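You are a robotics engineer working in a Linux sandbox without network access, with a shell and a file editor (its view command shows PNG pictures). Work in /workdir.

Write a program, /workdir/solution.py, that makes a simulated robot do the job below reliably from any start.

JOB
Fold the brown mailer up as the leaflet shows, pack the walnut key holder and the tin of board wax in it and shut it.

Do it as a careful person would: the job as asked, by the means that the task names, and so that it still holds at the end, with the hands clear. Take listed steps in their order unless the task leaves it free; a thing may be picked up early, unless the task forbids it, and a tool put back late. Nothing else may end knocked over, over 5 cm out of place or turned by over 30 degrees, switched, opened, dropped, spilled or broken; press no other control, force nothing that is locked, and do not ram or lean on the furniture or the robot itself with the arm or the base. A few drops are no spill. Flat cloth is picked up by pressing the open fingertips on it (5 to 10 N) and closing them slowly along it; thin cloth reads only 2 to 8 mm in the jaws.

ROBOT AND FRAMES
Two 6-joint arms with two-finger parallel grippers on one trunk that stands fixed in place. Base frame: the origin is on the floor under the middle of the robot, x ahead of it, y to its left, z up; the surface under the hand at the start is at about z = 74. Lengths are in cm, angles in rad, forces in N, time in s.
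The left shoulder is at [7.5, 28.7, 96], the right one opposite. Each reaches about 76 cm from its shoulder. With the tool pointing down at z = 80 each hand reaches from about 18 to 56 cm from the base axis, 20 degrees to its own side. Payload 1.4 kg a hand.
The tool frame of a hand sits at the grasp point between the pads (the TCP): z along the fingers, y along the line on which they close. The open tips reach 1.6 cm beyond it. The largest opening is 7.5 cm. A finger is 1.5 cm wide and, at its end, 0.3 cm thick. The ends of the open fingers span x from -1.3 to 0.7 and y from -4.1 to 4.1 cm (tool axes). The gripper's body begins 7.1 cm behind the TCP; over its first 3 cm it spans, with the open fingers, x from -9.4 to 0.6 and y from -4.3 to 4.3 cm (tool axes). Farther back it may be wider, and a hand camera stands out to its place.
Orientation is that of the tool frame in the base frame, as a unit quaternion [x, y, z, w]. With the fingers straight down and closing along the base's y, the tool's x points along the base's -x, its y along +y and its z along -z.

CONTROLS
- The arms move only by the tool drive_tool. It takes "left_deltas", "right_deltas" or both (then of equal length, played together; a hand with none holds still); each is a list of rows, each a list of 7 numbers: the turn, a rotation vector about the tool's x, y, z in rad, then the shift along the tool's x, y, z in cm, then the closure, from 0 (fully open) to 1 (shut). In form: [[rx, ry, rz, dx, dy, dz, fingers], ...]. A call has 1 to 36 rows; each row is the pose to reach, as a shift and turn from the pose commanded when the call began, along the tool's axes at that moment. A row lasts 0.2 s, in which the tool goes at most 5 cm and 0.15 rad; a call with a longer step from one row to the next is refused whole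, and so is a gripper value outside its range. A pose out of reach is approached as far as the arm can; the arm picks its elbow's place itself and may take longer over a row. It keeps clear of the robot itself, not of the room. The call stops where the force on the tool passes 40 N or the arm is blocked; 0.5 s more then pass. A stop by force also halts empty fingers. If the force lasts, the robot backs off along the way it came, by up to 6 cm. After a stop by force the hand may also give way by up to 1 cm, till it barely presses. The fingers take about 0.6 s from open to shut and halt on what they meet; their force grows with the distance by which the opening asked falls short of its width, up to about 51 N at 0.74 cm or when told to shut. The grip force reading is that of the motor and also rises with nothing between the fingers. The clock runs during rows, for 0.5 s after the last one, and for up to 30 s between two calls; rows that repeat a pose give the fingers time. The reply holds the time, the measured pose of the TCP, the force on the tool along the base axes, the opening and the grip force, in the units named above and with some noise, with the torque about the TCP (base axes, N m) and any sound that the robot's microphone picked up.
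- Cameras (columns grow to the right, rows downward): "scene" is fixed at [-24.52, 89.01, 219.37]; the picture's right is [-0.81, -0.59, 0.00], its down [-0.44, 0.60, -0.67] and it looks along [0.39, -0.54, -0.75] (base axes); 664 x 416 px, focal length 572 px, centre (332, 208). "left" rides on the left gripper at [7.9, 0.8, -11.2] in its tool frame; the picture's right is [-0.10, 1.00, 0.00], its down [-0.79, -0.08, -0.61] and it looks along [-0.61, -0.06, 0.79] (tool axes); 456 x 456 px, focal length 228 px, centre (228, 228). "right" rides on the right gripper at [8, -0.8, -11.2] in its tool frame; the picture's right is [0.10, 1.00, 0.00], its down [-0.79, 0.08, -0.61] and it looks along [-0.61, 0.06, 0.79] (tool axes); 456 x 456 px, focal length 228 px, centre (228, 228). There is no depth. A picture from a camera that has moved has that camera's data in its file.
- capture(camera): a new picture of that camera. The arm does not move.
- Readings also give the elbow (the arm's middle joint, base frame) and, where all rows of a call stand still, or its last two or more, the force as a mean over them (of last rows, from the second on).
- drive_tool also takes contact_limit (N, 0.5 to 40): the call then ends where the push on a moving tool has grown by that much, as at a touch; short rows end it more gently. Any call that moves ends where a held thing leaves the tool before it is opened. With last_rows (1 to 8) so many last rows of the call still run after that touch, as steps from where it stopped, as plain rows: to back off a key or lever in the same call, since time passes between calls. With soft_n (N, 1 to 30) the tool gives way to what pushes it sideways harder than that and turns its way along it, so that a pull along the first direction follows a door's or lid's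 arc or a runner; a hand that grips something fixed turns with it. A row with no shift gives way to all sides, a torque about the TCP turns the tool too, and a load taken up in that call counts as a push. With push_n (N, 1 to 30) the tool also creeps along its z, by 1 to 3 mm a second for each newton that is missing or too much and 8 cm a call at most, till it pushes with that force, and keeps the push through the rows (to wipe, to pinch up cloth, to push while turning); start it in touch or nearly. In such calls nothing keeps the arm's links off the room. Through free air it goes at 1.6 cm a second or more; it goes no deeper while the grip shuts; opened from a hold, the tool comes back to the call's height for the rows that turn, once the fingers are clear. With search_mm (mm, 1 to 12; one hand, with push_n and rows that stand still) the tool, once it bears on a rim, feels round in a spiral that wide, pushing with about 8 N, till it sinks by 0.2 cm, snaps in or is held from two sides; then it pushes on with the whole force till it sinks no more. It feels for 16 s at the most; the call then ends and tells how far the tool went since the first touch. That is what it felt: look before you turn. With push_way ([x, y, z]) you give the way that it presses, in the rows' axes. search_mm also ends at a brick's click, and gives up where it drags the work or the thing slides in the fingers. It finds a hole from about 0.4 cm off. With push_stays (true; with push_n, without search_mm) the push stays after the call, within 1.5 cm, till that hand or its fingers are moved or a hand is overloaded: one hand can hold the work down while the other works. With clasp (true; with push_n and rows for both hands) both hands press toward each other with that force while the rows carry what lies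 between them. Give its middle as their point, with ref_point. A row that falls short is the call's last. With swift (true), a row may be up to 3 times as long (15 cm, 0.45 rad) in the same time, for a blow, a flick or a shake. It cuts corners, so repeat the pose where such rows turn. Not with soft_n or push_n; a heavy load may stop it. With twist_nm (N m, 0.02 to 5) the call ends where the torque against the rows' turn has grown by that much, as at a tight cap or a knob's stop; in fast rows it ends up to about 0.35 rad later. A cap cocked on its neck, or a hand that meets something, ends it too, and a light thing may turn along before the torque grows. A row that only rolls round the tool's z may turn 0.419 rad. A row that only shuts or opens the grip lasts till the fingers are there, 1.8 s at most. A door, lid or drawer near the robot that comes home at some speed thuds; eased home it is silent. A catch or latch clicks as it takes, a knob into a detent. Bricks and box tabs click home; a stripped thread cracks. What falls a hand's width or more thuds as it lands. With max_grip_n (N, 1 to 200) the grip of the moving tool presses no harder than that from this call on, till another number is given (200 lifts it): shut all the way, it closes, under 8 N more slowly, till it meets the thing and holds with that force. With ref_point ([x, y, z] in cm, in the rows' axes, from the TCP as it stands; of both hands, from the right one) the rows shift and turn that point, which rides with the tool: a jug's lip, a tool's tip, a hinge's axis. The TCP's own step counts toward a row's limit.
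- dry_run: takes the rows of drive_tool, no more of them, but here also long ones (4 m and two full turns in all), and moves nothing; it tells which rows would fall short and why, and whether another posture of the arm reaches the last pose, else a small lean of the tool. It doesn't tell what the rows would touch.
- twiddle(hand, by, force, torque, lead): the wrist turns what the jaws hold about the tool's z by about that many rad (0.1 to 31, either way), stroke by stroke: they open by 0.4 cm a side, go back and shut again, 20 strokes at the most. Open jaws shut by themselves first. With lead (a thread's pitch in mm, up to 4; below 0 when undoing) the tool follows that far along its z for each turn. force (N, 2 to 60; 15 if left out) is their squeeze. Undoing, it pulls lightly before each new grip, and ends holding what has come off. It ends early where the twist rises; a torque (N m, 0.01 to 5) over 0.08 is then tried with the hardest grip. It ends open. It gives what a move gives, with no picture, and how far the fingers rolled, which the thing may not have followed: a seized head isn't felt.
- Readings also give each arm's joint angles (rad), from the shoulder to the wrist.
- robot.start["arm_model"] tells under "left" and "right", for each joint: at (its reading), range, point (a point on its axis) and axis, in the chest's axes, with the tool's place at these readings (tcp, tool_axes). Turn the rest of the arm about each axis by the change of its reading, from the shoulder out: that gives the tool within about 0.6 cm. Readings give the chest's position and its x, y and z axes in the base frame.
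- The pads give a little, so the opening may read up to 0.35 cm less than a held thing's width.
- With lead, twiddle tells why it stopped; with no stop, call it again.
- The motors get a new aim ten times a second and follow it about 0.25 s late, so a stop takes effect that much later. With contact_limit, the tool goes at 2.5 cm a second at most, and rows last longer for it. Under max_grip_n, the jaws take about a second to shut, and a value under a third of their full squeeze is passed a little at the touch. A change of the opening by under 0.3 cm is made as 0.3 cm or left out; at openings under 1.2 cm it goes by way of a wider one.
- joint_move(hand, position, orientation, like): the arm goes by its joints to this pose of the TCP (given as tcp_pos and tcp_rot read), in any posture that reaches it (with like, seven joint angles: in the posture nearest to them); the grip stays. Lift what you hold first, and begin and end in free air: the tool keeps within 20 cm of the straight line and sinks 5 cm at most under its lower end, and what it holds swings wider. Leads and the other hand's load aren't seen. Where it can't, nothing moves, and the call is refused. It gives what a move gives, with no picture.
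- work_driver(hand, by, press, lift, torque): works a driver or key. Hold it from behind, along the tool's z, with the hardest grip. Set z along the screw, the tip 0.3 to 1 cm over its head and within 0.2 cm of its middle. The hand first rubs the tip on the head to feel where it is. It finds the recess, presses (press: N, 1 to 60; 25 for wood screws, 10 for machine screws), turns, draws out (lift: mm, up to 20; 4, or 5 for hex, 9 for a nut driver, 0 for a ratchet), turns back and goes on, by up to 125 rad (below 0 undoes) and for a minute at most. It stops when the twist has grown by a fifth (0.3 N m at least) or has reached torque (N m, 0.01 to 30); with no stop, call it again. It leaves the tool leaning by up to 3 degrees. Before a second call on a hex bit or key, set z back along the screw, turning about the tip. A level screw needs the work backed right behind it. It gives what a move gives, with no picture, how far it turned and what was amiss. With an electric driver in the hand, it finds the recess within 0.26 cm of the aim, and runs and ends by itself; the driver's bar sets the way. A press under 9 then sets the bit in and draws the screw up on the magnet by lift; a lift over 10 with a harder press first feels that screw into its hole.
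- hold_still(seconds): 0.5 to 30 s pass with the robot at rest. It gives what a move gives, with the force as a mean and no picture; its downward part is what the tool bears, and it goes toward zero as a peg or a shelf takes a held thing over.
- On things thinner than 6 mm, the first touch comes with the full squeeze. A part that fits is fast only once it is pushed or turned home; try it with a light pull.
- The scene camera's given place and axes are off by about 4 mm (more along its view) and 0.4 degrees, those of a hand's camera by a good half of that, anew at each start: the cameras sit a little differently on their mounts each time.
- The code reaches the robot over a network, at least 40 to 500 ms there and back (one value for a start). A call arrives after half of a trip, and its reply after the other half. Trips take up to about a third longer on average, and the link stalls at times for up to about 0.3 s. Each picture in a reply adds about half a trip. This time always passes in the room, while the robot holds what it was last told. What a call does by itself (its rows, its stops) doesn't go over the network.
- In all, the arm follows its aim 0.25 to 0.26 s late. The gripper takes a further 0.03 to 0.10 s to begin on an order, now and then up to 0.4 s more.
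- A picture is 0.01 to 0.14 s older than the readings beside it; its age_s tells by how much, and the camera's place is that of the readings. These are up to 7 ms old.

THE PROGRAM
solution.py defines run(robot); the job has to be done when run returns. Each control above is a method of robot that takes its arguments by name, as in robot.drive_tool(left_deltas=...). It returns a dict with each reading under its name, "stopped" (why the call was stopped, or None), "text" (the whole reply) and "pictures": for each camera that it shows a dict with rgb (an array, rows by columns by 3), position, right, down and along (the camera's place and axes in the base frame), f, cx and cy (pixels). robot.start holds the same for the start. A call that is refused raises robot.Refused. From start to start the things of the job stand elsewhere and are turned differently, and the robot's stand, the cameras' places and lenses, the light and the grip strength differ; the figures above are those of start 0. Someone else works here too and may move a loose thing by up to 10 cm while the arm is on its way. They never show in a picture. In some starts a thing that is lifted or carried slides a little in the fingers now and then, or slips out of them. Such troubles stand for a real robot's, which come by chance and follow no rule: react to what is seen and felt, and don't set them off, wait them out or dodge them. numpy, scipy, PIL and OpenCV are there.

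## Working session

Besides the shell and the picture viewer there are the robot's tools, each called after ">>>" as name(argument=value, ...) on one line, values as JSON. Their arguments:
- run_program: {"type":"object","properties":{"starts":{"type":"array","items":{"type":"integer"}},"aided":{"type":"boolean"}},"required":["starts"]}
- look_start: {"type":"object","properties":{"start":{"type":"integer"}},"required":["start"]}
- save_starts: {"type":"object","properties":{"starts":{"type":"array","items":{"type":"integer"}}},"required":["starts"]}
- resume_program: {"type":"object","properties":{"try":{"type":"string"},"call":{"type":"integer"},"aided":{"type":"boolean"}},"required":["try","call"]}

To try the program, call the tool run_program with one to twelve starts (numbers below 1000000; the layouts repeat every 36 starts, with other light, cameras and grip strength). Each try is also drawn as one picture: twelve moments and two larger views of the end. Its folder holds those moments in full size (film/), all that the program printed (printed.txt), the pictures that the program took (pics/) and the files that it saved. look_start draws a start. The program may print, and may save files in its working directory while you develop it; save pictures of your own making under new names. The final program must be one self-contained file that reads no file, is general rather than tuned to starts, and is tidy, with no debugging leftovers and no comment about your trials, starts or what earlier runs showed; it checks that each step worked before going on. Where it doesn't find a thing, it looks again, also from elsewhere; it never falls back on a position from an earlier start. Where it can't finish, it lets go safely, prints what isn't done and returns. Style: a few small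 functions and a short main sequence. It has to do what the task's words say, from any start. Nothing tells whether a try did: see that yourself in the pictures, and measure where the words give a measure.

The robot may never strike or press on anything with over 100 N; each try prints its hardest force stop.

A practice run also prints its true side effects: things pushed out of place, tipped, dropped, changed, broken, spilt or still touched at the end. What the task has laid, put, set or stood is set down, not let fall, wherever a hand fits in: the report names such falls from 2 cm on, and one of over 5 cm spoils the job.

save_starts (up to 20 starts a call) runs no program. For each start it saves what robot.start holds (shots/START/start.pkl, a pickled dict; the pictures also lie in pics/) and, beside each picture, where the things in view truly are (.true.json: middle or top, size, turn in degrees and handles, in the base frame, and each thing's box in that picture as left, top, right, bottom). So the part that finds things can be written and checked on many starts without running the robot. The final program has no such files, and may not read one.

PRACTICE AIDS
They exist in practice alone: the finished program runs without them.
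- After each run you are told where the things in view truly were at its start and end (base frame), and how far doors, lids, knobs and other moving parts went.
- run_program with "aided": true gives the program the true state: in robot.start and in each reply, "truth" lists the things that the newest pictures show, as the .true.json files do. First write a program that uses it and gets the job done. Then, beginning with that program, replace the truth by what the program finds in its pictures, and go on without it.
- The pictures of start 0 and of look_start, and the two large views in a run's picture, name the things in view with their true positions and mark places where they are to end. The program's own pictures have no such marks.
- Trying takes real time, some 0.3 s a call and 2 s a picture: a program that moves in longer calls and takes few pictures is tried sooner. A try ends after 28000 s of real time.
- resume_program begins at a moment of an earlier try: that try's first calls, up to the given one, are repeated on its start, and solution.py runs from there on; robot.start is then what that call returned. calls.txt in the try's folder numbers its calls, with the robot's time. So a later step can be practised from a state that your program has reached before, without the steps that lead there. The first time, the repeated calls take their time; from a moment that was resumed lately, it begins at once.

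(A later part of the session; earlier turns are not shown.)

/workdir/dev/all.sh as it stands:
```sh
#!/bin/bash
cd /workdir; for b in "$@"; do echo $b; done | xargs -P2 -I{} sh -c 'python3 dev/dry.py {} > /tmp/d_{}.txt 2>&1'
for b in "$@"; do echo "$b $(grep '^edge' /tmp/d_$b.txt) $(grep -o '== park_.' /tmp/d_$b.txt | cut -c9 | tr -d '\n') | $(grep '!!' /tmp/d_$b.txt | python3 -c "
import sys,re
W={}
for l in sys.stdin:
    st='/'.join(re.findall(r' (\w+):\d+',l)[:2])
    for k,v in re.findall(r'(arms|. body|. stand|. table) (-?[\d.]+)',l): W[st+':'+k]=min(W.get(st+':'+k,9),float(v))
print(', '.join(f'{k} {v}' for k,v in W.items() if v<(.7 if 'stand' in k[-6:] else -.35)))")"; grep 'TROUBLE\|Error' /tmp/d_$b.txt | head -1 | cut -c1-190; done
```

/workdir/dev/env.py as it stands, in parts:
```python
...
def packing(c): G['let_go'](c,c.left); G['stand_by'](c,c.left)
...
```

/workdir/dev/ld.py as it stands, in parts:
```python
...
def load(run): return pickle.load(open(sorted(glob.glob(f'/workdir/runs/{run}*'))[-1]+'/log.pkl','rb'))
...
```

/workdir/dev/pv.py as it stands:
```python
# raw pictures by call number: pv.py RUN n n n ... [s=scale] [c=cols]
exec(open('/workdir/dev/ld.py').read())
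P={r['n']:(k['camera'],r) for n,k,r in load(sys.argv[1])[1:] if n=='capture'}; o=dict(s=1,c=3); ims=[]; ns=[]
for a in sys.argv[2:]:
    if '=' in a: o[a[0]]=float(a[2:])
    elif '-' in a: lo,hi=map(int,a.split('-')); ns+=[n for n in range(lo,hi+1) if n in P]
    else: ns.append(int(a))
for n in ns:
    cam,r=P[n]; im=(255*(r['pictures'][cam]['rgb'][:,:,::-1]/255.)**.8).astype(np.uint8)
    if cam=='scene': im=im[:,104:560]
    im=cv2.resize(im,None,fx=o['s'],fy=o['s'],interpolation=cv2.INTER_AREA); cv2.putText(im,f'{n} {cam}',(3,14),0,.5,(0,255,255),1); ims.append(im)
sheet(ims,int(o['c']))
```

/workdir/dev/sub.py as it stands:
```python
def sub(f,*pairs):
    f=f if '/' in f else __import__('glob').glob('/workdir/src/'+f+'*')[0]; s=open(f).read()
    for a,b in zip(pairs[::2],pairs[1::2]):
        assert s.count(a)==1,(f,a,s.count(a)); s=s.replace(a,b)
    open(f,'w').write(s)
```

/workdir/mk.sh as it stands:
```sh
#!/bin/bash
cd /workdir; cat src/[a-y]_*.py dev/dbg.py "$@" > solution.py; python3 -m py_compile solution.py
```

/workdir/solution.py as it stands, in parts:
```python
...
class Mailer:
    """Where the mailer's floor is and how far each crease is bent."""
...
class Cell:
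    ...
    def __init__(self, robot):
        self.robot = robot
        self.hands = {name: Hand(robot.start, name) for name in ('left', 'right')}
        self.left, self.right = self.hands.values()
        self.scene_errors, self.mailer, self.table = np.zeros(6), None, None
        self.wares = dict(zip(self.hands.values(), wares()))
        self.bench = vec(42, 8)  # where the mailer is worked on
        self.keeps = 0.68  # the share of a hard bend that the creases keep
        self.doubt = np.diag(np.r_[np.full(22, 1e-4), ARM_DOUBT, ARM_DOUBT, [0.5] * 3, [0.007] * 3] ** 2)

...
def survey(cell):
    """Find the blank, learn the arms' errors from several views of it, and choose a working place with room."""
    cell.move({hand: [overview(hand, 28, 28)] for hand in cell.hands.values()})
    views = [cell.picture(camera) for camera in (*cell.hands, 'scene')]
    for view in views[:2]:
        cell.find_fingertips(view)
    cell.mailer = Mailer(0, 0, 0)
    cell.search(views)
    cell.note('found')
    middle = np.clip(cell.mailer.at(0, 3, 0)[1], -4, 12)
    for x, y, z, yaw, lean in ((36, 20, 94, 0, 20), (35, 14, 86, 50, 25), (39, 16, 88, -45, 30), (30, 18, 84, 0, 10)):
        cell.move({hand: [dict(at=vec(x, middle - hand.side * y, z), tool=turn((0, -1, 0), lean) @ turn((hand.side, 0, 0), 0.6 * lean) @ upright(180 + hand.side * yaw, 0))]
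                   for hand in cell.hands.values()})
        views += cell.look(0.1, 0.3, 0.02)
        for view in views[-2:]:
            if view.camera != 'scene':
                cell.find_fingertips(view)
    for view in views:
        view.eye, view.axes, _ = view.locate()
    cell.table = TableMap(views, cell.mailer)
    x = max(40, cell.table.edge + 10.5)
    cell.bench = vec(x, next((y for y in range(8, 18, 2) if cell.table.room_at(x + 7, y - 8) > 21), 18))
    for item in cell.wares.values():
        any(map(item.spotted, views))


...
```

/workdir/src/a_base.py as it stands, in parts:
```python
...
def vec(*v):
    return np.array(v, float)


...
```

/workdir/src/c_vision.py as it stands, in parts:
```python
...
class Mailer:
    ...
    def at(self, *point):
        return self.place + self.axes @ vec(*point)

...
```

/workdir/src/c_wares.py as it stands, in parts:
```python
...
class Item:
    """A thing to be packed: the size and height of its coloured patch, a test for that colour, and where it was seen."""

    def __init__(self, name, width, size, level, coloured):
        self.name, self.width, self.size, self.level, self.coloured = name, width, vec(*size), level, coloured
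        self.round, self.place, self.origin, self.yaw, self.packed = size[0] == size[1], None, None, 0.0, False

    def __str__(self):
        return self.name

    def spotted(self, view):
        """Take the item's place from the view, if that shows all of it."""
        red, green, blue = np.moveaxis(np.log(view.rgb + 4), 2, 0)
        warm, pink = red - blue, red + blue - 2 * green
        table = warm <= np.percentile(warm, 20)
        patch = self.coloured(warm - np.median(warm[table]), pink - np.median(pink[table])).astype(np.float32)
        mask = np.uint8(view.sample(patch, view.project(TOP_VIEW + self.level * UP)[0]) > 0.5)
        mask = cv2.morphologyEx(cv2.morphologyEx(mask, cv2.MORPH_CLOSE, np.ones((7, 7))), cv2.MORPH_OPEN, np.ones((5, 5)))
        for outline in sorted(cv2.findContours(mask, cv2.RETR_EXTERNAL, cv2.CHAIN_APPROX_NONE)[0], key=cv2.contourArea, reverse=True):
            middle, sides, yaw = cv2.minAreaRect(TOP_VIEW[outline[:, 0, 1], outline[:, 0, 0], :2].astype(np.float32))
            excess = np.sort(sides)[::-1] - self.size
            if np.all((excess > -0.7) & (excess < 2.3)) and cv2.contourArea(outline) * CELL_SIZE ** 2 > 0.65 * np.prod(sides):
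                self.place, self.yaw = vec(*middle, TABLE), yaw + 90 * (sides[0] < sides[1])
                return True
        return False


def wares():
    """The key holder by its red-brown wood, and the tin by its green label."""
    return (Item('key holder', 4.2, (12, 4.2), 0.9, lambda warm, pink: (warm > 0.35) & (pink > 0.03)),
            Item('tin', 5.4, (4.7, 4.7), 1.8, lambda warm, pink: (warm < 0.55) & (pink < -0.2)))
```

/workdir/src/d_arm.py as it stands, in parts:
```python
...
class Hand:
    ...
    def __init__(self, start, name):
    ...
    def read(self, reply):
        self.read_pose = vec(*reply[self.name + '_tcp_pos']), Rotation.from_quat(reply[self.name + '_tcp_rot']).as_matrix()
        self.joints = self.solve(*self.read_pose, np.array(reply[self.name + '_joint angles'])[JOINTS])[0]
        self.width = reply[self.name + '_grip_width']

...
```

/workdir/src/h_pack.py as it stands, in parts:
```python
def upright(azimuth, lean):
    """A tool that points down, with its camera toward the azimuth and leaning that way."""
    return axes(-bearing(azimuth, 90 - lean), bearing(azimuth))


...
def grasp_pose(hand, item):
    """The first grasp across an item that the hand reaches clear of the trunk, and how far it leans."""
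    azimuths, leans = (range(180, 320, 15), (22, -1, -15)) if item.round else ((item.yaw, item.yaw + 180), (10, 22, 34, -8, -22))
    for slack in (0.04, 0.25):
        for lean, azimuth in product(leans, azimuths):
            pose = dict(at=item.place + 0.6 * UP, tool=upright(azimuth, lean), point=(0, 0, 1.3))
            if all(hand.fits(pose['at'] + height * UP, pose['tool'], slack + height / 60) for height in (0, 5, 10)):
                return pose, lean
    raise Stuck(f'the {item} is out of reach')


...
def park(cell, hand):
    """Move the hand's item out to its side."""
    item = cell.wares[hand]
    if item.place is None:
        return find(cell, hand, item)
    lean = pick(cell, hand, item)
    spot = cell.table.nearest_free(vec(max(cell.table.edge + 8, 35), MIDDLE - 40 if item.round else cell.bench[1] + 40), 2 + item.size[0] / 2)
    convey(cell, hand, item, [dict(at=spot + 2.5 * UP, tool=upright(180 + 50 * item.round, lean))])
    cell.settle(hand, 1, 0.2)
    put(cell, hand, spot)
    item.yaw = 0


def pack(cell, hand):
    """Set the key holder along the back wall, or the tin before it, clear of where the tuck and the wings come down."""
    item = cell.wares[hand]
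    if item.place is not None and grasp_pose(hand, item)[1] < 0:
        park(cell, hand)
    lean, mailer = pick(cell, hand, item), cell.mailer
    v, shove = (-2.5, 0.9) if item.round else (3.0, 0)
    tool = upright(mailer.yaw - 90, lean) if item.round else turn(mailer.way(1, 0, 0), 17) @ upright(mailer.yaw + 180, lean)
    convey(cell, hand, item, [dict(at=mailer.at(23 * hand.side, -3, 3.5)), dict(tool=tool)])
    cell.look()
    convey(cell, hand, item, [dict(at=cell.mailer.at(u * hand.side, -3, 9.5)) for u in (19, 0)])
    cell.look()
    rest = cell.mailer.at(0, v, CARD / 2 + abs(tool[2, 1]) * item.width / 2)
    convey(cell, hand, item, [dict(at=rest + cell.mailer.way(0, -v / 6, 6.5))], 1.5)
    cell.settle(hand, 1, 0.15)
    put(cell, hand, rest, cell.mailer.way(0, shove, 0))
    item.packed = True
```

```bash
cd /workdir; python3 - <<'E'
exec(open('dev/sub.py').read())
sub('h_',"[dict(at=mailer.at(23 * hand.side, -3, 3.5)), dict(tool=tool)]","[dict(at=mailer.at(22 * hand.side, -5, 3.5))]",
"[dict(at=cell.mailer.at(u * hand.side, -3, 9.5)) for u in (19, 0)]","[dict(at=cell.mailer.at(20 * hand.side, -5, 9.5)), dict(at=cell.mailer.at(13 * hand.side, -6, 9.5), tool=tool), dict(at=cell.mailer.at(0, -3, 9.5))]")
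E
./mk.sh exp/g1.py; dev/all.sh 6 26; grep -B0 'pack:' /tmp/d_6.txt /tmp/d_26.txt | cut -c1-150
```

```text
6 edge 17 bench [40. 18.] r | 
[0] TROUBLE the left hand does not reach [34.8 24.8 83.7] [-0.16  0.28  2.14  0.91  1.27  1.99] ['pack:1350', 'convey:1304', 'move:13', 'plan:562']
26 edge 27 bench [40.  8.] r | 
/tmp/d_6.txt:[0] TROUBLE the left hand does not reach [34.8 24.8 83.7] [-0.16  0.28  2.14  0.91  1.27  1.99] ['pack:1350', 'convey:1304', 'move:13', '
--
/tmp/d_6.txt:[0] TROUBLE the left hand does not reach [34.8 24.8 83.7] [-0.16  0.28  2.14  0.91  1.27  1.99] ['pack:1350', 'convey:1304', 'move:13', '
--
/tmp/d_6.txt:[0] TROUBLE the left hand does not reach [34.8 24.8 83.7] [-0.16  0.28  2.14  0.91  1.27  1.99] ['pack:1350', 'convey:1304', 'move:13', '
--
/tmp/d_6.txt:[0] TROUBLE the left hand does not reach [34.8 24.8 83.7] [-0.16  0.28  2.14  0.91  1.27  1.99] ['pack:1350', 'convey:1304', 'move:13', '
--
/tmp/d_26.txt:   !! l card 0.6 palm:lid pack:1353 convey:1304
/tmp/d_26.txt:   !! l card 0.4 palm:lid pack:1355 put:1314 convey:1304
/tmp/d_26.txt:   !! l card -0.5 fing:lid pack:1355 put:1316
```

```bash
cd /workdir; python3 - <<'E'
exec(open('dev/sub.py').read())
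sub('h_',"grasp_pose(hand, item)[1] < 0:","grasp_pose(hand, item)[1] != item.leans[0]:","13 * hand.side, -6, 9.5","10 * hand.side, -6, 9.5",
"    azimuths, leans = (range(180, 320, 15), (22, -1, -15)) if item.round else ((item.yaw, item.yaw + 180), (10, 22, 34, -8, -22))\n","    azimuths = range(180, 320, 15) if item.round else (item.yaw, item.yaw + 180)\n","product(leans,","product(item.leans,",
"upright(180 + 50 * item.round, lean)","upright(180 + 40 * item.round, lean)")
sub('c_wares',"def __init__(self, name, width, size, level, coloured):\n        self.name, self.width, self.size, self.level, self.coloured = name, width, vec(*size), level, coloured","def __init__(self, name, width, leans, size, level, coloured):\n        self.name, self.width, self.leans, self.size, self.level, self.coloured = name, width, leans, vec(*size), level, coloured",
"4.2, (12, 4.2)","4.2, (10, 22, 34, -8, -22), (12, 4.2)","5.4, (4.7","5.4, (22, 0, -15), (4.7",
'"""A thing to be packed: the size and height of its coloured patch, a test for that colour, and where it was seen."""','''"""A thing to be packed, and where it was seen.

    The hand takes it across its width at one of the leans, of which the first suits the packing.
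    It is known by a patch of this size, at this level over the table, that passes the test for its colour."""''')
E
./mk.sh exp/g1.py; dev/all.sh 6 26;  grep  'pack:' /tmp/d_6.txt /tmp/d_26.txt | cut -c1-150 | head -5
```

```text
6 edge 17 bench [40. 18.] r | 
[0] TROUBLE the left hand does not reach [34.8 24.3 83.7] [-0.14  0.28  2.14  0.91  1.26  1.99] ['pack:1353', 'convey:1307', 'move:13', 'plan:565']
26 edge 27 bench [40.  8.] r | pack/park:l body -2.4
/tmp/d_6.txt:[0] TROUBLE the left hand does not reach [34.8 24.3 83.7] [-0.14  0.28  2.14  0.91  1.26  1.99] ['pack:1353', 'convey:1307', 'move:13', '
/tmp/d_6.txt:[0] TROUBLE the left hand does not reach [34.8 24.3 83.7] [-0.14  0.28  2.14  0.91  1.26  1.99] ['pack:1353', 'convey:1307', 'move:13', '
/tmp/d_6.txt:[0] TROUBLE the left hand does not reach [34.8 24.3 83.7] [-0.14  0.28  2.14  0.91  1.26  1.99] ['pack:1353', 'convey:1307', 'move:13', '
/tmp/d_6.txt:[0] TROUBLE the left hand does not reach [34.8 24.3 83.7] [-0.14  0.28  2.14  0.91  1.26  1.99] ['pack:1353', 'convey:1307', 'move:13', '
/tmp/d_26.txt:   !! l body -2.4  pack:1347 park:1339 put:1319
```

```bash
cd /workdir; python3 - <<'E'
exec(open('dev/sub.py').read())
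sub('h_',"[dict(at=mailer.at(22 * hand.side, -5, 3.5))]","[dict(at=mailer.at(22 * hand.side, -4, 3.5), tool=upright(180 + 30 * hand.side, lean))]",
"max(cell.table.edge + 8, 35)","max(cell.table.edge + 8, 35 + (lean - item.leans[0]) / 3)")
E
./mk.sh exp/g1.py; dev/all.sh 6 26 9 4;  grep  'pack:' /tmp/d_{6,26,9,4}.txt | cut -c1-150 | head -5
```

```text
6 edge 17 bench [40. 18.] r | 
26 edge 27 bench [40.  8.] r | 
9 edge 32 bench [42.5  8. ] l | 
4 edge 17 bench [40. 10.] l | 
/tmp/d_6.txt:   !! l card -0.3 fing:lid pack:1358 put:1319
/tmp/d_6.txt:   !! r card 0.3 fing:lid pack:1356 convey:1307
/tmp/d_6.txt:   !! r card 0.4 fing:lid pack:1358 put:1317 convey:1307
/tmp/d_26.txt:   !! l card -0.3 fing:lid pack:1358 put:1319
/tmp/d_26.txt:   !! r card 0.3 fing:lid pack:1356 convey:1307
```

>>> run_program(starts=[4,21,5], aided=true)

```text
start 4: the program crashed; ended at 4 s after 4 calls; force stops 0; side effects: none; picture: runs/065_start4/film.png
truly, at the start (base frame, cm): brown mailer middle [39.7, 12.4, 74.1], turned -84.0 degrees; walnut key holder middle [53.1, 37.9, 74.9], turned -33.0 degrees; brown mailer inside top [40.1, 12.4, 74.3], turned -84.0 degrees; tin of board wax middle [27.1, -22.9, 74.9], turned -139.0 degrees; brown mailer right front ear middle [32.2, -0.6, 74.1], turned to -0.0 degrees (shut 90.0, open 0.0); brown mailer right wall top middle [41.5, -4.0, 74.1], turned to 0.0 degrees (shut 90.0, open 0.0); brown mailer right outer wall middle [41.1, -0.5, 74.1], turned to -0.0 degrees (shut 90.0, open 0.0); brown mailer right inner wall middle [41.9, -7.4, 74.1], turned to 0.0 degrees (shut 90.0, open 0.0); brown mailer front wall middle [30.7, 11.4, 74.1], turned to 0.0 degrees (shut 90.0, open 0.0); brown mailer right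 back ear middle [49.9, 1.3, 74.1], turned to 0.0 degrees (shut 90.0, open 0.0); brown mailer left inner wall middle [37.4, 32.2, 74.1], turned to 0.0 degrees (shut 90.0, open 0.0); brown mailer left front ear middle [29.5, 23.4, 74.1], turned to -0.0 degrees (shut 90.0, open 0.0); brown mailer back wall middle [48.7, 13.4, 74.1], turned to -0.0 degrees (shut 90.0, open 0.0); brown mailer left wall top middle [37.8, 28.8, 74.1], turned to 0.0 degrees (shut 90.0, open 0.0); brown mailer left outer wall middle [38.2, 25.3, 74.1], turned to -0.0 degrees (shut 90.0, open 0.0); brown mailer right lid wing middle [58.8, 3.4, 74.1], turned to 0.0 degrees (shut 90.0, open 0.0)
truly, at the end (base frame, cm): brown mailer middle [39.7, 12.4, 74.1], turned -84.0 degrees; walnut key holder middle [53.1, 37.9, 74.9], turned -33.0 degrees; brown mailer inside top [40.1, 12.4, 74.3], turned -84.0 degrees; tin of board wax middle [27.1, -22.9, 74.9], turned -139.0 degrees; brown mailer left front ear middle [29.5, 23.4, 74.1], turned to -0.0 degrees (shut 90.0, open 0.0); brown mailer left wall top middle [37.8, 28.8, 74.1], turned to 0.0 degrees (shut 90.0, open 0.0); brown mailer left inner wall middle [37.4, 32.2, 74.1], turned to 0.0 degrees (shut 90.0, open 0.0); brown mailer left outer wall middle [38.2, 25.3, 74.1], turned to -0.0 degrees (shut 90.0, open 0.0); brown mailer front wall middle [30.7, 11.4, 74.1], turned to 0.0 degrees (shut 90.0, open 0.0); brown mailer left back ear middle [47.2, 25.4, 74.1], turned to 0.0 degrees (shut 90.0, open 0.0); brown mailer right inner wall middle [41.9, -7.4, 74.1], turned to 0.0 degrees (shut 90.0, open 0.0); brown mailer back wall middle [48.7, 13.4, 74.1], turned to -0.0 degrees (shut 90.0, open 0.0); brown mailer right wall top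 middle [41.5, -4.0, 74.1], turned to 0.0 degrees (shut 90.0, open 0.0); brown mailer right front ear middle [32.2, -0.6, 74.1], turned to -0.0 degrees (shut 90.0, open 0.0); brown mailer left lid wing middle [56.3, 25.4, 74.1], turned to 0.0 degrees (shut 90.0, open 0.0); brown mailer right outer wall middle [41.1, -0.5, 74.1], turned to -0.0 degrees (shut 90.0, open 0.0)
truly, parts that move: brown mailer right front ear turns from 90 (shut) to 0 (open) degrees: -0 at the start, -0 to -0 on the way, -0 at the end; brown mailer right wall top turns from 90 (shut) to 0 (open) degrees: 0 at the start, 0 to 0 on the way, 0 at the end; brown mailer right outer wall turns from 90 (shut) to 0 (open) degrees: -0 at the start, -0 to -0 on the way, -0 at the end; brown mailer right inner wall turns from 90 (shut) to 0 (open) degrees: 0 at the start, 0 to 0 on the way, 0 at the end; brown mailer front wall turns from 90 (shut) to 0 (open) degrees: 0 at the start, 0 to 0 on the way, 0 at the end; brown mailer right back ear turns from 90 (shut) to 0 (open) degrees: 0 at the start, 0 to 0 on the way, 0 at the end; brown mailer left inner wall turns from 90 (shut) to 0 (open) degrees: 0 at the start, 0 to 0 on the way, 0 at the end; brown mailer left front ear turns from 90 (shut) to 0 (open) degrees: -0 at the start, -0 to -0 on the way, -0 at the end
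Traceback (most recent call last):
  File "solution.py", line 1628, in run
    c=Cell(robot); survey(c); c.note('== survey'); print('edge',round(c.table.edge,1),'bench',c.bench); [it.place is None or c.told('at',it) for it in c.wares.values()]; ck(c,'survey')
                   ~~~~~~^^^
  File "solution.py", line 1465, in survey
    cell.find_fingertips(view)
    ~~~~~~~~~~~~~~~~~~~~^^^^^^
  File "solution.py", line 731, in find_fingertips
    self.correct(gain @ (seen - guess))
    ~~~~~~~~~~~~^^^^^^^^^^^^^^^^^^^^^^^
  File "solution.py", line 683, in correct
    self.mailer.shift(step[STATE['mailer']])
    ^^^^^^^^^^^^^^^^^
AttributeError: 'NoneType' object has no attribute 'shift'

start 21: the program crashed; ended at 3 s after 4 calls; force stops 0; side effects: none; picture: runs/065_start21/film.png
truly, at the start (base frame, cm): brown mailer middle [45.2, 4.4, 74.1], turned 102.0 degrees; walnut key holder middle [40.9, 31.3, 74.9], turned -176.0 degrees; brown mailer inside top [44.8, 4.4, 74.3], turned 102.0 degrees; tin of board wax middle [48.1, -31.6, 74.9], turned -64.0 degrees; brown mailer right back ear middle [34.0, 14.5, 74.1], turned to 0.0 degrees (shut 90.0, open 0.0); brown mailer right wall top middle [41.8, 20.6, 74.1], turned to 0.0 degrees (shut 90.0, open 0.0); brown mailer right inner wall middle [41.1, 24.0, 74.1], turned to 0.0 degrees (shut 90.0, open 0.0); brown mailer right outer wall middle [42.5, 17.2, 74.1], turned to -0.0 degrees (shut 90.0, open 0.0); brown mailer right lid wing middle [25.3, 11.6, 74.1], turned to 0.0 degrees (shut 90.0, open 0.0); brown mailer right front ear middle [51.5, 18.1, 74.1], turned to -0.0 degrees (shut 90.0, open 0.0); brown mailer back wall middle [36.3, 2.6, 74.1], turned to -0.0 degrees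 (shut 90.0, open 0.0); brown mailer lid middle [27.6, 0.8, 74.1], turned to -0.0 degrees (shut 90.0, open 0.0); brown mailer front wall middle [54.0, 6.3, 74.1], turned to 0.0 degrees (shut 90.0, open 0.0); brown mailer tuck flap middle [19.2, -0.9, 74.1], turned to -0.0 degrees (shut 90.0, open 0.0); brown mailer left back ear middle [38.9, -9.2, 74.1], turned to 0.0 degrees (shut 90.0, open 0.0); brown mailer left lid wing middle [29.7, -10.0, 74.1], turned to 0.0 degrees (shut 90.0, open 0.0)
truly, at the end (base frame, cm): brown mailer middle [45.2, 4.4, 74.1], turned 102.0 degrees; walnut key holder middle [40.9, 31.3, 74.9], turned -176.0 degrees; brown mailer inside top [44.8, 4.4, 74.3], turned 102.0 degrees; tin of board wax middle [48.1, -31.6, 74.9], turned -64.0 degrees; brown mailer right inner wall middle [41.1, 24.0, 74.1], turned to 0.0 degrees (shut 90.0, open 0.0); brown mailer right back ear middle [34.0, 14.5, 74.1], turned to 0.0 degrees (shut 90.0, open 0.0); brown mailer right wall top middle [41.8, 20.6, 74.1], turned to 0.0 degrees (shut 90.0, open 0.0); brown mailer right lid wing middle [25.3, 11.6, 74.1], turned to 0.0 degrees (shut 90.0, open 0.0); brown mailer left lid wing middle [29.7, -10.0, 74.1], turned to 0.0 degrees (shut 90.0, open 0.0); brown mailer right outer wall middle [42.5, 17.2, 74.1], turned to -0.0 degrees (shut 90.0, open 0.0); brown mailer left back ear middle [38.9, -9.2, 74.1], turned to 0.0 degrees (shut 90.0, open 0.0); brown mailer left inner wall middle [49.2, -15.1, 74.1], turned to 0.0 degrees (shut 90.0, open 0.0); brown mailer right front ear middle [51.5, 18.1, 74.1], turned to -0.0 degrees (shut 90.0, open 0.0); brown mailer left wall top middle [48.5, -11.7, 74.1], turned to 0.0 degrees (shut 90.0, open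 0.0); brown mailer back wall middle [36.3, 2.6, 74.1], turned to -0.0 degrees (shut 90.0, open 0.0); brown mailer lid middle [27.6, 0.8, 74.1], turned to -0.0 degrees (shut 90.0, open 0.0)
truly, parts that move: brown mailer right back ear turns from 90 (shut) to 0 (open) degrees: 0 at the start, 0 to 0 on the way, 0 at the end; brown mailer right wall top turns from 90 (shut) to 0 (open) degrees: 0 at the start, 0 to 0 on the way, 0 at the end; brown mailer right inner wall turns from 90 (shut) to 0 (open) degrees: 0 at the start, 0 to 0 on the way, 0 at the end; brown mailer right outer wall turns from 90 (shut) to 0 (open) degrees: -0 at the start, -0 to -0 on the way, -0 at the end; brown mailer right lid wing turns from 90 (shut) to 0 (open) degrees: 0 at the start, 0 to 0 on the way, 0 at the end; brown mailer right front ear turns from 90 (shut) to 0 (open) degrees: -0 at the start, -0 to -0 on the way, -0 at the end; brown mailer back wall turns from 90 (shut) to 0 (open) degrees: -0 at the start, -0 to -0 on the way, -0 at the end; brown mailer lid turns from 90 (shut) to 0 (open) degrees: -0 at the start, -0 to -0 on the way, -0 at the end
Traceback (most recent call last):
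  File "solution.py", line 1628, in run
    c=Cell(robot); survey(c); c.note('== survey'); print('edge',round(c.table.edge,1),'bench',c.bench); [it.place is None or c.told('at',it) for it in c.wares.values()]; ck(c,'survey')
                   ~~~~~~^^^
  File "solution.py", line 1465, in survey
    cell.find_fingertips(view)
    ~~~~~~~~~~~~~~~~~~~~^^^^^^
  File "solution.py", line 731, in find_fingertips
    self.correct(gain @ (seen - guess))
    ~~~~~~~~~~~~^^^^^^^^^^^^^^^^^^^^^^^
  File "solution.py", line 683, in correct
    self.mailer.shift(step[STATE['mailer']])
    ^^^^^^^^^^^^^^^^^
AttributeError: 'NoneType' object has no attribute 'shift'

start 5: the program crashed; ended at 5 s after 4 calls; force stops 0; side effects: none; picture: runs/065_start5/film.png
truly, at the start (base frame, cm): brown mailer middle [39.5, 19.5, 74.1], turned -85.0 degrees; walnut key holder middle [22.4, 40.7, 74.9], turned -7.0 degrees; brown mailer inside top [39.9, 19.5, 74.3], turned -85.0 degrees; tin of board wax middle [34.6, -20.8, 74.9], turned 111.0 degrees; brown mailer left front ear middle [29.7, 30.9, 74.1], turned to -0.0 degrees (shut 90.0, open 0.0); brown mailer front wall middle [30.5, 18.8, 74.1], turned to 0.0 degrees (shut 90.0, open 0.0); brown mailer right front ear middle [31.6, 6.7, 74.1], turned to -0.0 degrees (shut 90.0, open 0.0); brown mailer left outer wall middle [38.5, 32.5, 74.1], turned to -0.0 degrees (shut 90.0, open 0.0); brown mailer left wall top middle [38.2, 35.9, 74.1], turned to 0.0 degrees (shut 90.0, open 0.0); brown mailer right inner wall middle [41.1, -0.4, 74.1], turned to 0.0 degrees (shut 90.0, open 0.0); brown mailer right wall top middle [40.8, 3.1, 74.1], turned to 0.0 degrees (shut 90.0, open 0.0); brown mailer left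 inner wall middle [38.0, 39.4, 74.1], turned to 0.0 degrees (shut 90.0, open 0.0); brown mailer right outer wall middle [40.6, 6.5, 74.1], turned to -0.0 degrees (shut 90.0, open 0.0); brown mailer left back ear middle [47.5, 32.3, 74.1], turned to 0.0 degrees (shut 90.0, open 0.0); brown mailer back wall middle [48.6, 20.2, 74.1], turned to -0.0 degrees (shut 90.0, open 0.0); brown mailer right back ear middle [49.4, 8.1, 74.1], turned to 0.0 degrees (shut 90.0, open 0.0)
truly, at the end (base frame, cm): brown mailer middle [39.5, 19.5, 74.1], turned -85.0 degrees; walnut key holder middle [22.4, 40.7, 74.9], turned -7.0 degrees; brown mailer inside top [39.9, 19.5, 74.3], turned -85.0 degrees; tin of board wax middle [34.6, -20.8, 74.9], turned 111.0 degrees; brown mailer left front ear middle [29.7, 30.9, 74.1], turned to -0.0 degrees (shut 90.0, open 0.0); brown mailer front wall middle [30.5, 18.8, 74.1], turned to 0.0 degrees (shut 90.0, open 0.0); brown mailer left outer wall middle [38.5, 32.5, 74.1], turned to -0.0 degrees (shut 90.0, open 0.0); brown mailer left wall top middle [38.2, 35.9, 74.1], turned to 0.0 degrees (shut 90.0, open 0.0); brown mailer left inner wall middle [38.0, 39.4, 74.1], turned to 0.0 degrees (shut 90.0, open 0.0); brown mailer left back ear middle [47.5, 32.3, 74.1], turned to 0.0 degrees (shut 90.0, open 0.0); brown mailer right front ear middle [31.6, 6.7, 74.1], turned to -0.0 degrees (shut 90.0, open 0.0); brown mailer back wall middle [48.6, 20.2, 74.1], turned to -0.0 degrees (shut 90.0, open 0.0); brown mailer right outer wall middle [40.6, 6.5, 74.1], turned to -0.0 degrees (shut 90.0, open 0.0); mailer leaflet middle [59.5, -34.3, 87.3], turned -82.0 degrees; brown mailer right wall top middle [40.8, 3.1, 74.1], turned to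 0.0 degrees (shut 90.0, open 0.0); brown mailer left lid wing middle [56.6, 31.9, 74.1], turned to 0.0 degrees (shut 90.0, open 0.0)
truly, parts that move: brown mailer left front ear turns from 90 (shut) to 0 (open) degrees: -0 at the start, -0 to -0 on the way, -0 at the end; brown mailer front wall turns from 90 (shut) to 0 (open) degrees: 0 at the start, 0 to 0 on the way, 0 at the end; brown mailer right front ear turns from 90 (shut) to 0 (open) degrees: -0 at the start, -0 to -0 on the way, -0 at the end; brown mailer left outer wall turns from 90 (shut) to 0 (open) degrees: -0 at the start, -0 to -0 on the way, -0 at the end; brown mailer left wall top turns from 90 (shut) to 0 (open) degrees: 0 at the start, 0 to 0 on the way, 0 at the end; brown mailer right inner wall turns from 90 (shut) to 0 (open) degrees: 0 at the start, 0 to 0 on the way, 0 at the end; brown mailer right wall top turns from 90 (shut) to 0 (open) degrees: 0 at the start, 0 to 0 on the way, 0 at the end; brown mailer left inner wall turns from 90 (shut) to 0 (open) degrees: 0 at the start, 0 to 0 on the way, 0 at the end
Traceback (most recent call last):
  File "solution.py", line 1628, in run
    c=Cell(robot); survey(c); c.note('== survey'); print('edge',round(c.table.edge,1),'bench',c.bench); [it.place is None or c.told('at',it) for it in c.wares.values()]; ck(c,'survey')
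                   ~~~~~~^^^
  File "solution.py", line 1465, in survey
    cell.find_fingertips(view)
    ~~~~~~~~~~~~~~~~~~~~^^^^^^
  File "solution.py", line 731, in find_fingertips
    self.correct(gain @ (seen - guess))
    ~~~~~~~~~~~~^^^^^^^^^^^^^^^^^^^^^^^
  File "solution.py", line 683, in correct
    self.mailer.shift(step[STATE['mailer']])
    ^^^^^^^^^^^^^^^^^
AttributeError: 'NoneType' object has no attribute 'shift'
```

```bash
cd /workdir; python3 - <<'E'
exec(open('dev/sub.py').read())
sub('j_',"    cell.mailer = Mailer(0, 0, 0)\n","")
sub('e_',"self.scene_errors, self.mailer, self.table = np.zeros(6), None, None","self.scene_errors, self.mailer, self.table = np.zeros(6), Mailer(0, 0, 0), None")
E
cat > dev/re.py <<'E'
# replay a logged run through the present solution.py (open loop): re.py RUN [until_call]
import sys,glob,pickle,time,os
G={}; exec(compile(open('/workdir/solution.py').read().split('\nRESUME=b')[0],'solution.py','exec'),G)
L=[x for x in pickle.load(open(sorted(glob.glob(f'/workdir/runs/{sys.argv[1]}*'))[-1]+'/log.pkl','rb')) if x[0]!='note']; N=int(sys.argv[2]) if len(sys.argv)>2 else 1e9
class End(Exception): pass
class R:
    Refused=type('R',(Exception,),{}); start=L[0][2]; i=0
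    def __getattr__(s,n):
        def f(**k):
            s.i+=1
            if s.i>=len(L) or s.i>N or L[s.i][0]!=n or L[s.i][1].get('camera')!=k.get('camera'): raise End(s.i)
            return L[s.i][2]
        return f
G['Log'].save=lambda s:0; _C=G['Cell'].__init__
def init(c,r): G['CELL']=c; _C(c,r)
G['Cell'].__init__=init; t=time.process_time()
try: G['run'](R())
except End as e: print('end of log at',e,'cpu %.1f'%(time.process_time()-t))
E
mv dev/re.py dev/rep.py; ./mk.sh exp/g1.py; for s in 4 21 5; do python3 dev/rep.py 065_start$s; done; python3 dev/pv.py 065_start5 2-4 s=0.8 c=3
```

```text
[4] found: [39.4 12.2  0.2] -84 t0 true [39.7 12.4  0.1] -84 t0 q[976   3] 
end of log at 5 cpu 2.7
[4] found: [45.2  4.4  0.2] 101 t0 true [45.2  4.4  0.1] 102 t0 q[800   2] 
end of log at 5 cpu 2.9
[4] found: [39.7 19.1  0.2] -85 t0 true [39.5 19.5  0.1] -85 t0 q[764  14] 
end of log at 5 cpu 2.6
```

View /workdir/view/a.png

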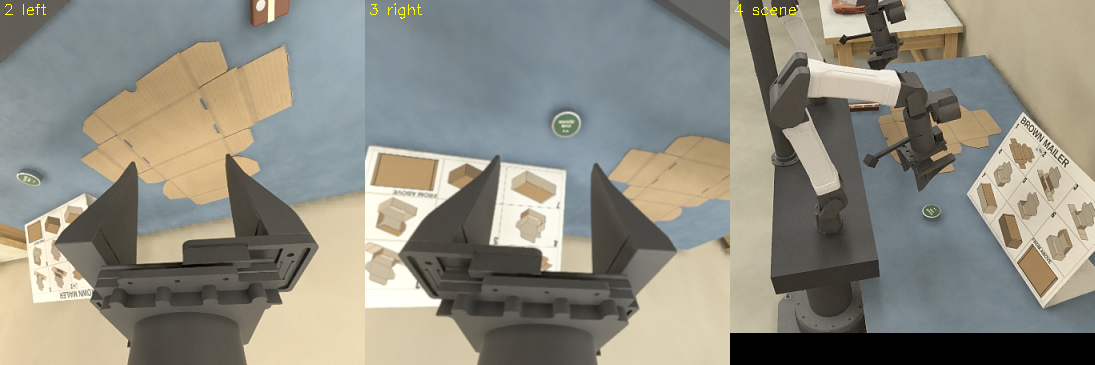

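```bash
cd /workdir && ls && wc -l src/*.py dev/*.py && cat mk.sh
```

```text
__pycache__
dev
exp
mk.sh
pics
runs
shots
solution.py
src
src_bak_064
start0
view
    57 src/a_base.py
    94 src/b_model.py
   204 src/c_vision.py
    57 src/c_wares.py
   189 src/d_arm.py
   190 src/e_cell.py
   165 src/f_moves.py
   294 src/g_fold.py
   109 src/h_pack.py
   100 src/i_lid.py
    90 src/j_job.py
    13 dev/an1.py
    26 dev/an2.py
    16 dev/an3.py
    24 dev/cfit.py
    34 dev/cfit2.py
    10 dev/coll.py
    84 dev/dbg.py
    55 dev/dry.py
    30 dev/env.py
     9 dev/envp.py
    10 dev/envs.py
    11 dev/envs2.py
    12 dev/fv.py
    16 dev/geo.py
    22 dev/gr.py
    19 dev/griprect.py
    50 dev/hull.py
    16 dev/it1.py
    17 dev/it2.py
    11 dev/it3.py
    28 dev/kin.py
    32 dev/ld.py
     4 dev/leaf.py
     7 dev/lg.py
    65 dev/lib0.py
    53 dev/lib1.py
    10 dev/mont.py
    23 dev/mp.py
    27 dev/opt.py
    12 dev/pv.py
    26 dev/rect.py
    18 dev/rep.py
    21 dev/rmap.py
    12 dev/rp.py
     4 dev/rs.py
    15 dev/s1.py
     7 dev/s2.py
    15 dev/s3.py
     7 dev/s4.py
     7 dev/s5.py
     6 dev/s6.py
     7 dev/s7.py
    12 dev/s8.py
    16 dev/s9.py
     5 dev/stands.py
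     5 dev/sub.py
     8 dev/summ.py
    15 dev/t1.py
    16 dev/t10.py
    28 dev/t2.py
    20 dev/t3.py
    18 dev/t4.py
    10 dev/t5.py
    44 dev/t6.py
    13 dev/t7.py
    14 dev/t8.py
    19 dev/t9.py
    11 dev/top.py
    10 dev/top2.py
    20 dev/tr.py
    17 dev/trk.py
  2741 total
#!/bin/bash
cd /workdir; cat src/[a-y]_*.py dev/dbg.py "$@" > solution.py; python3 -m py_compile solution.py
```

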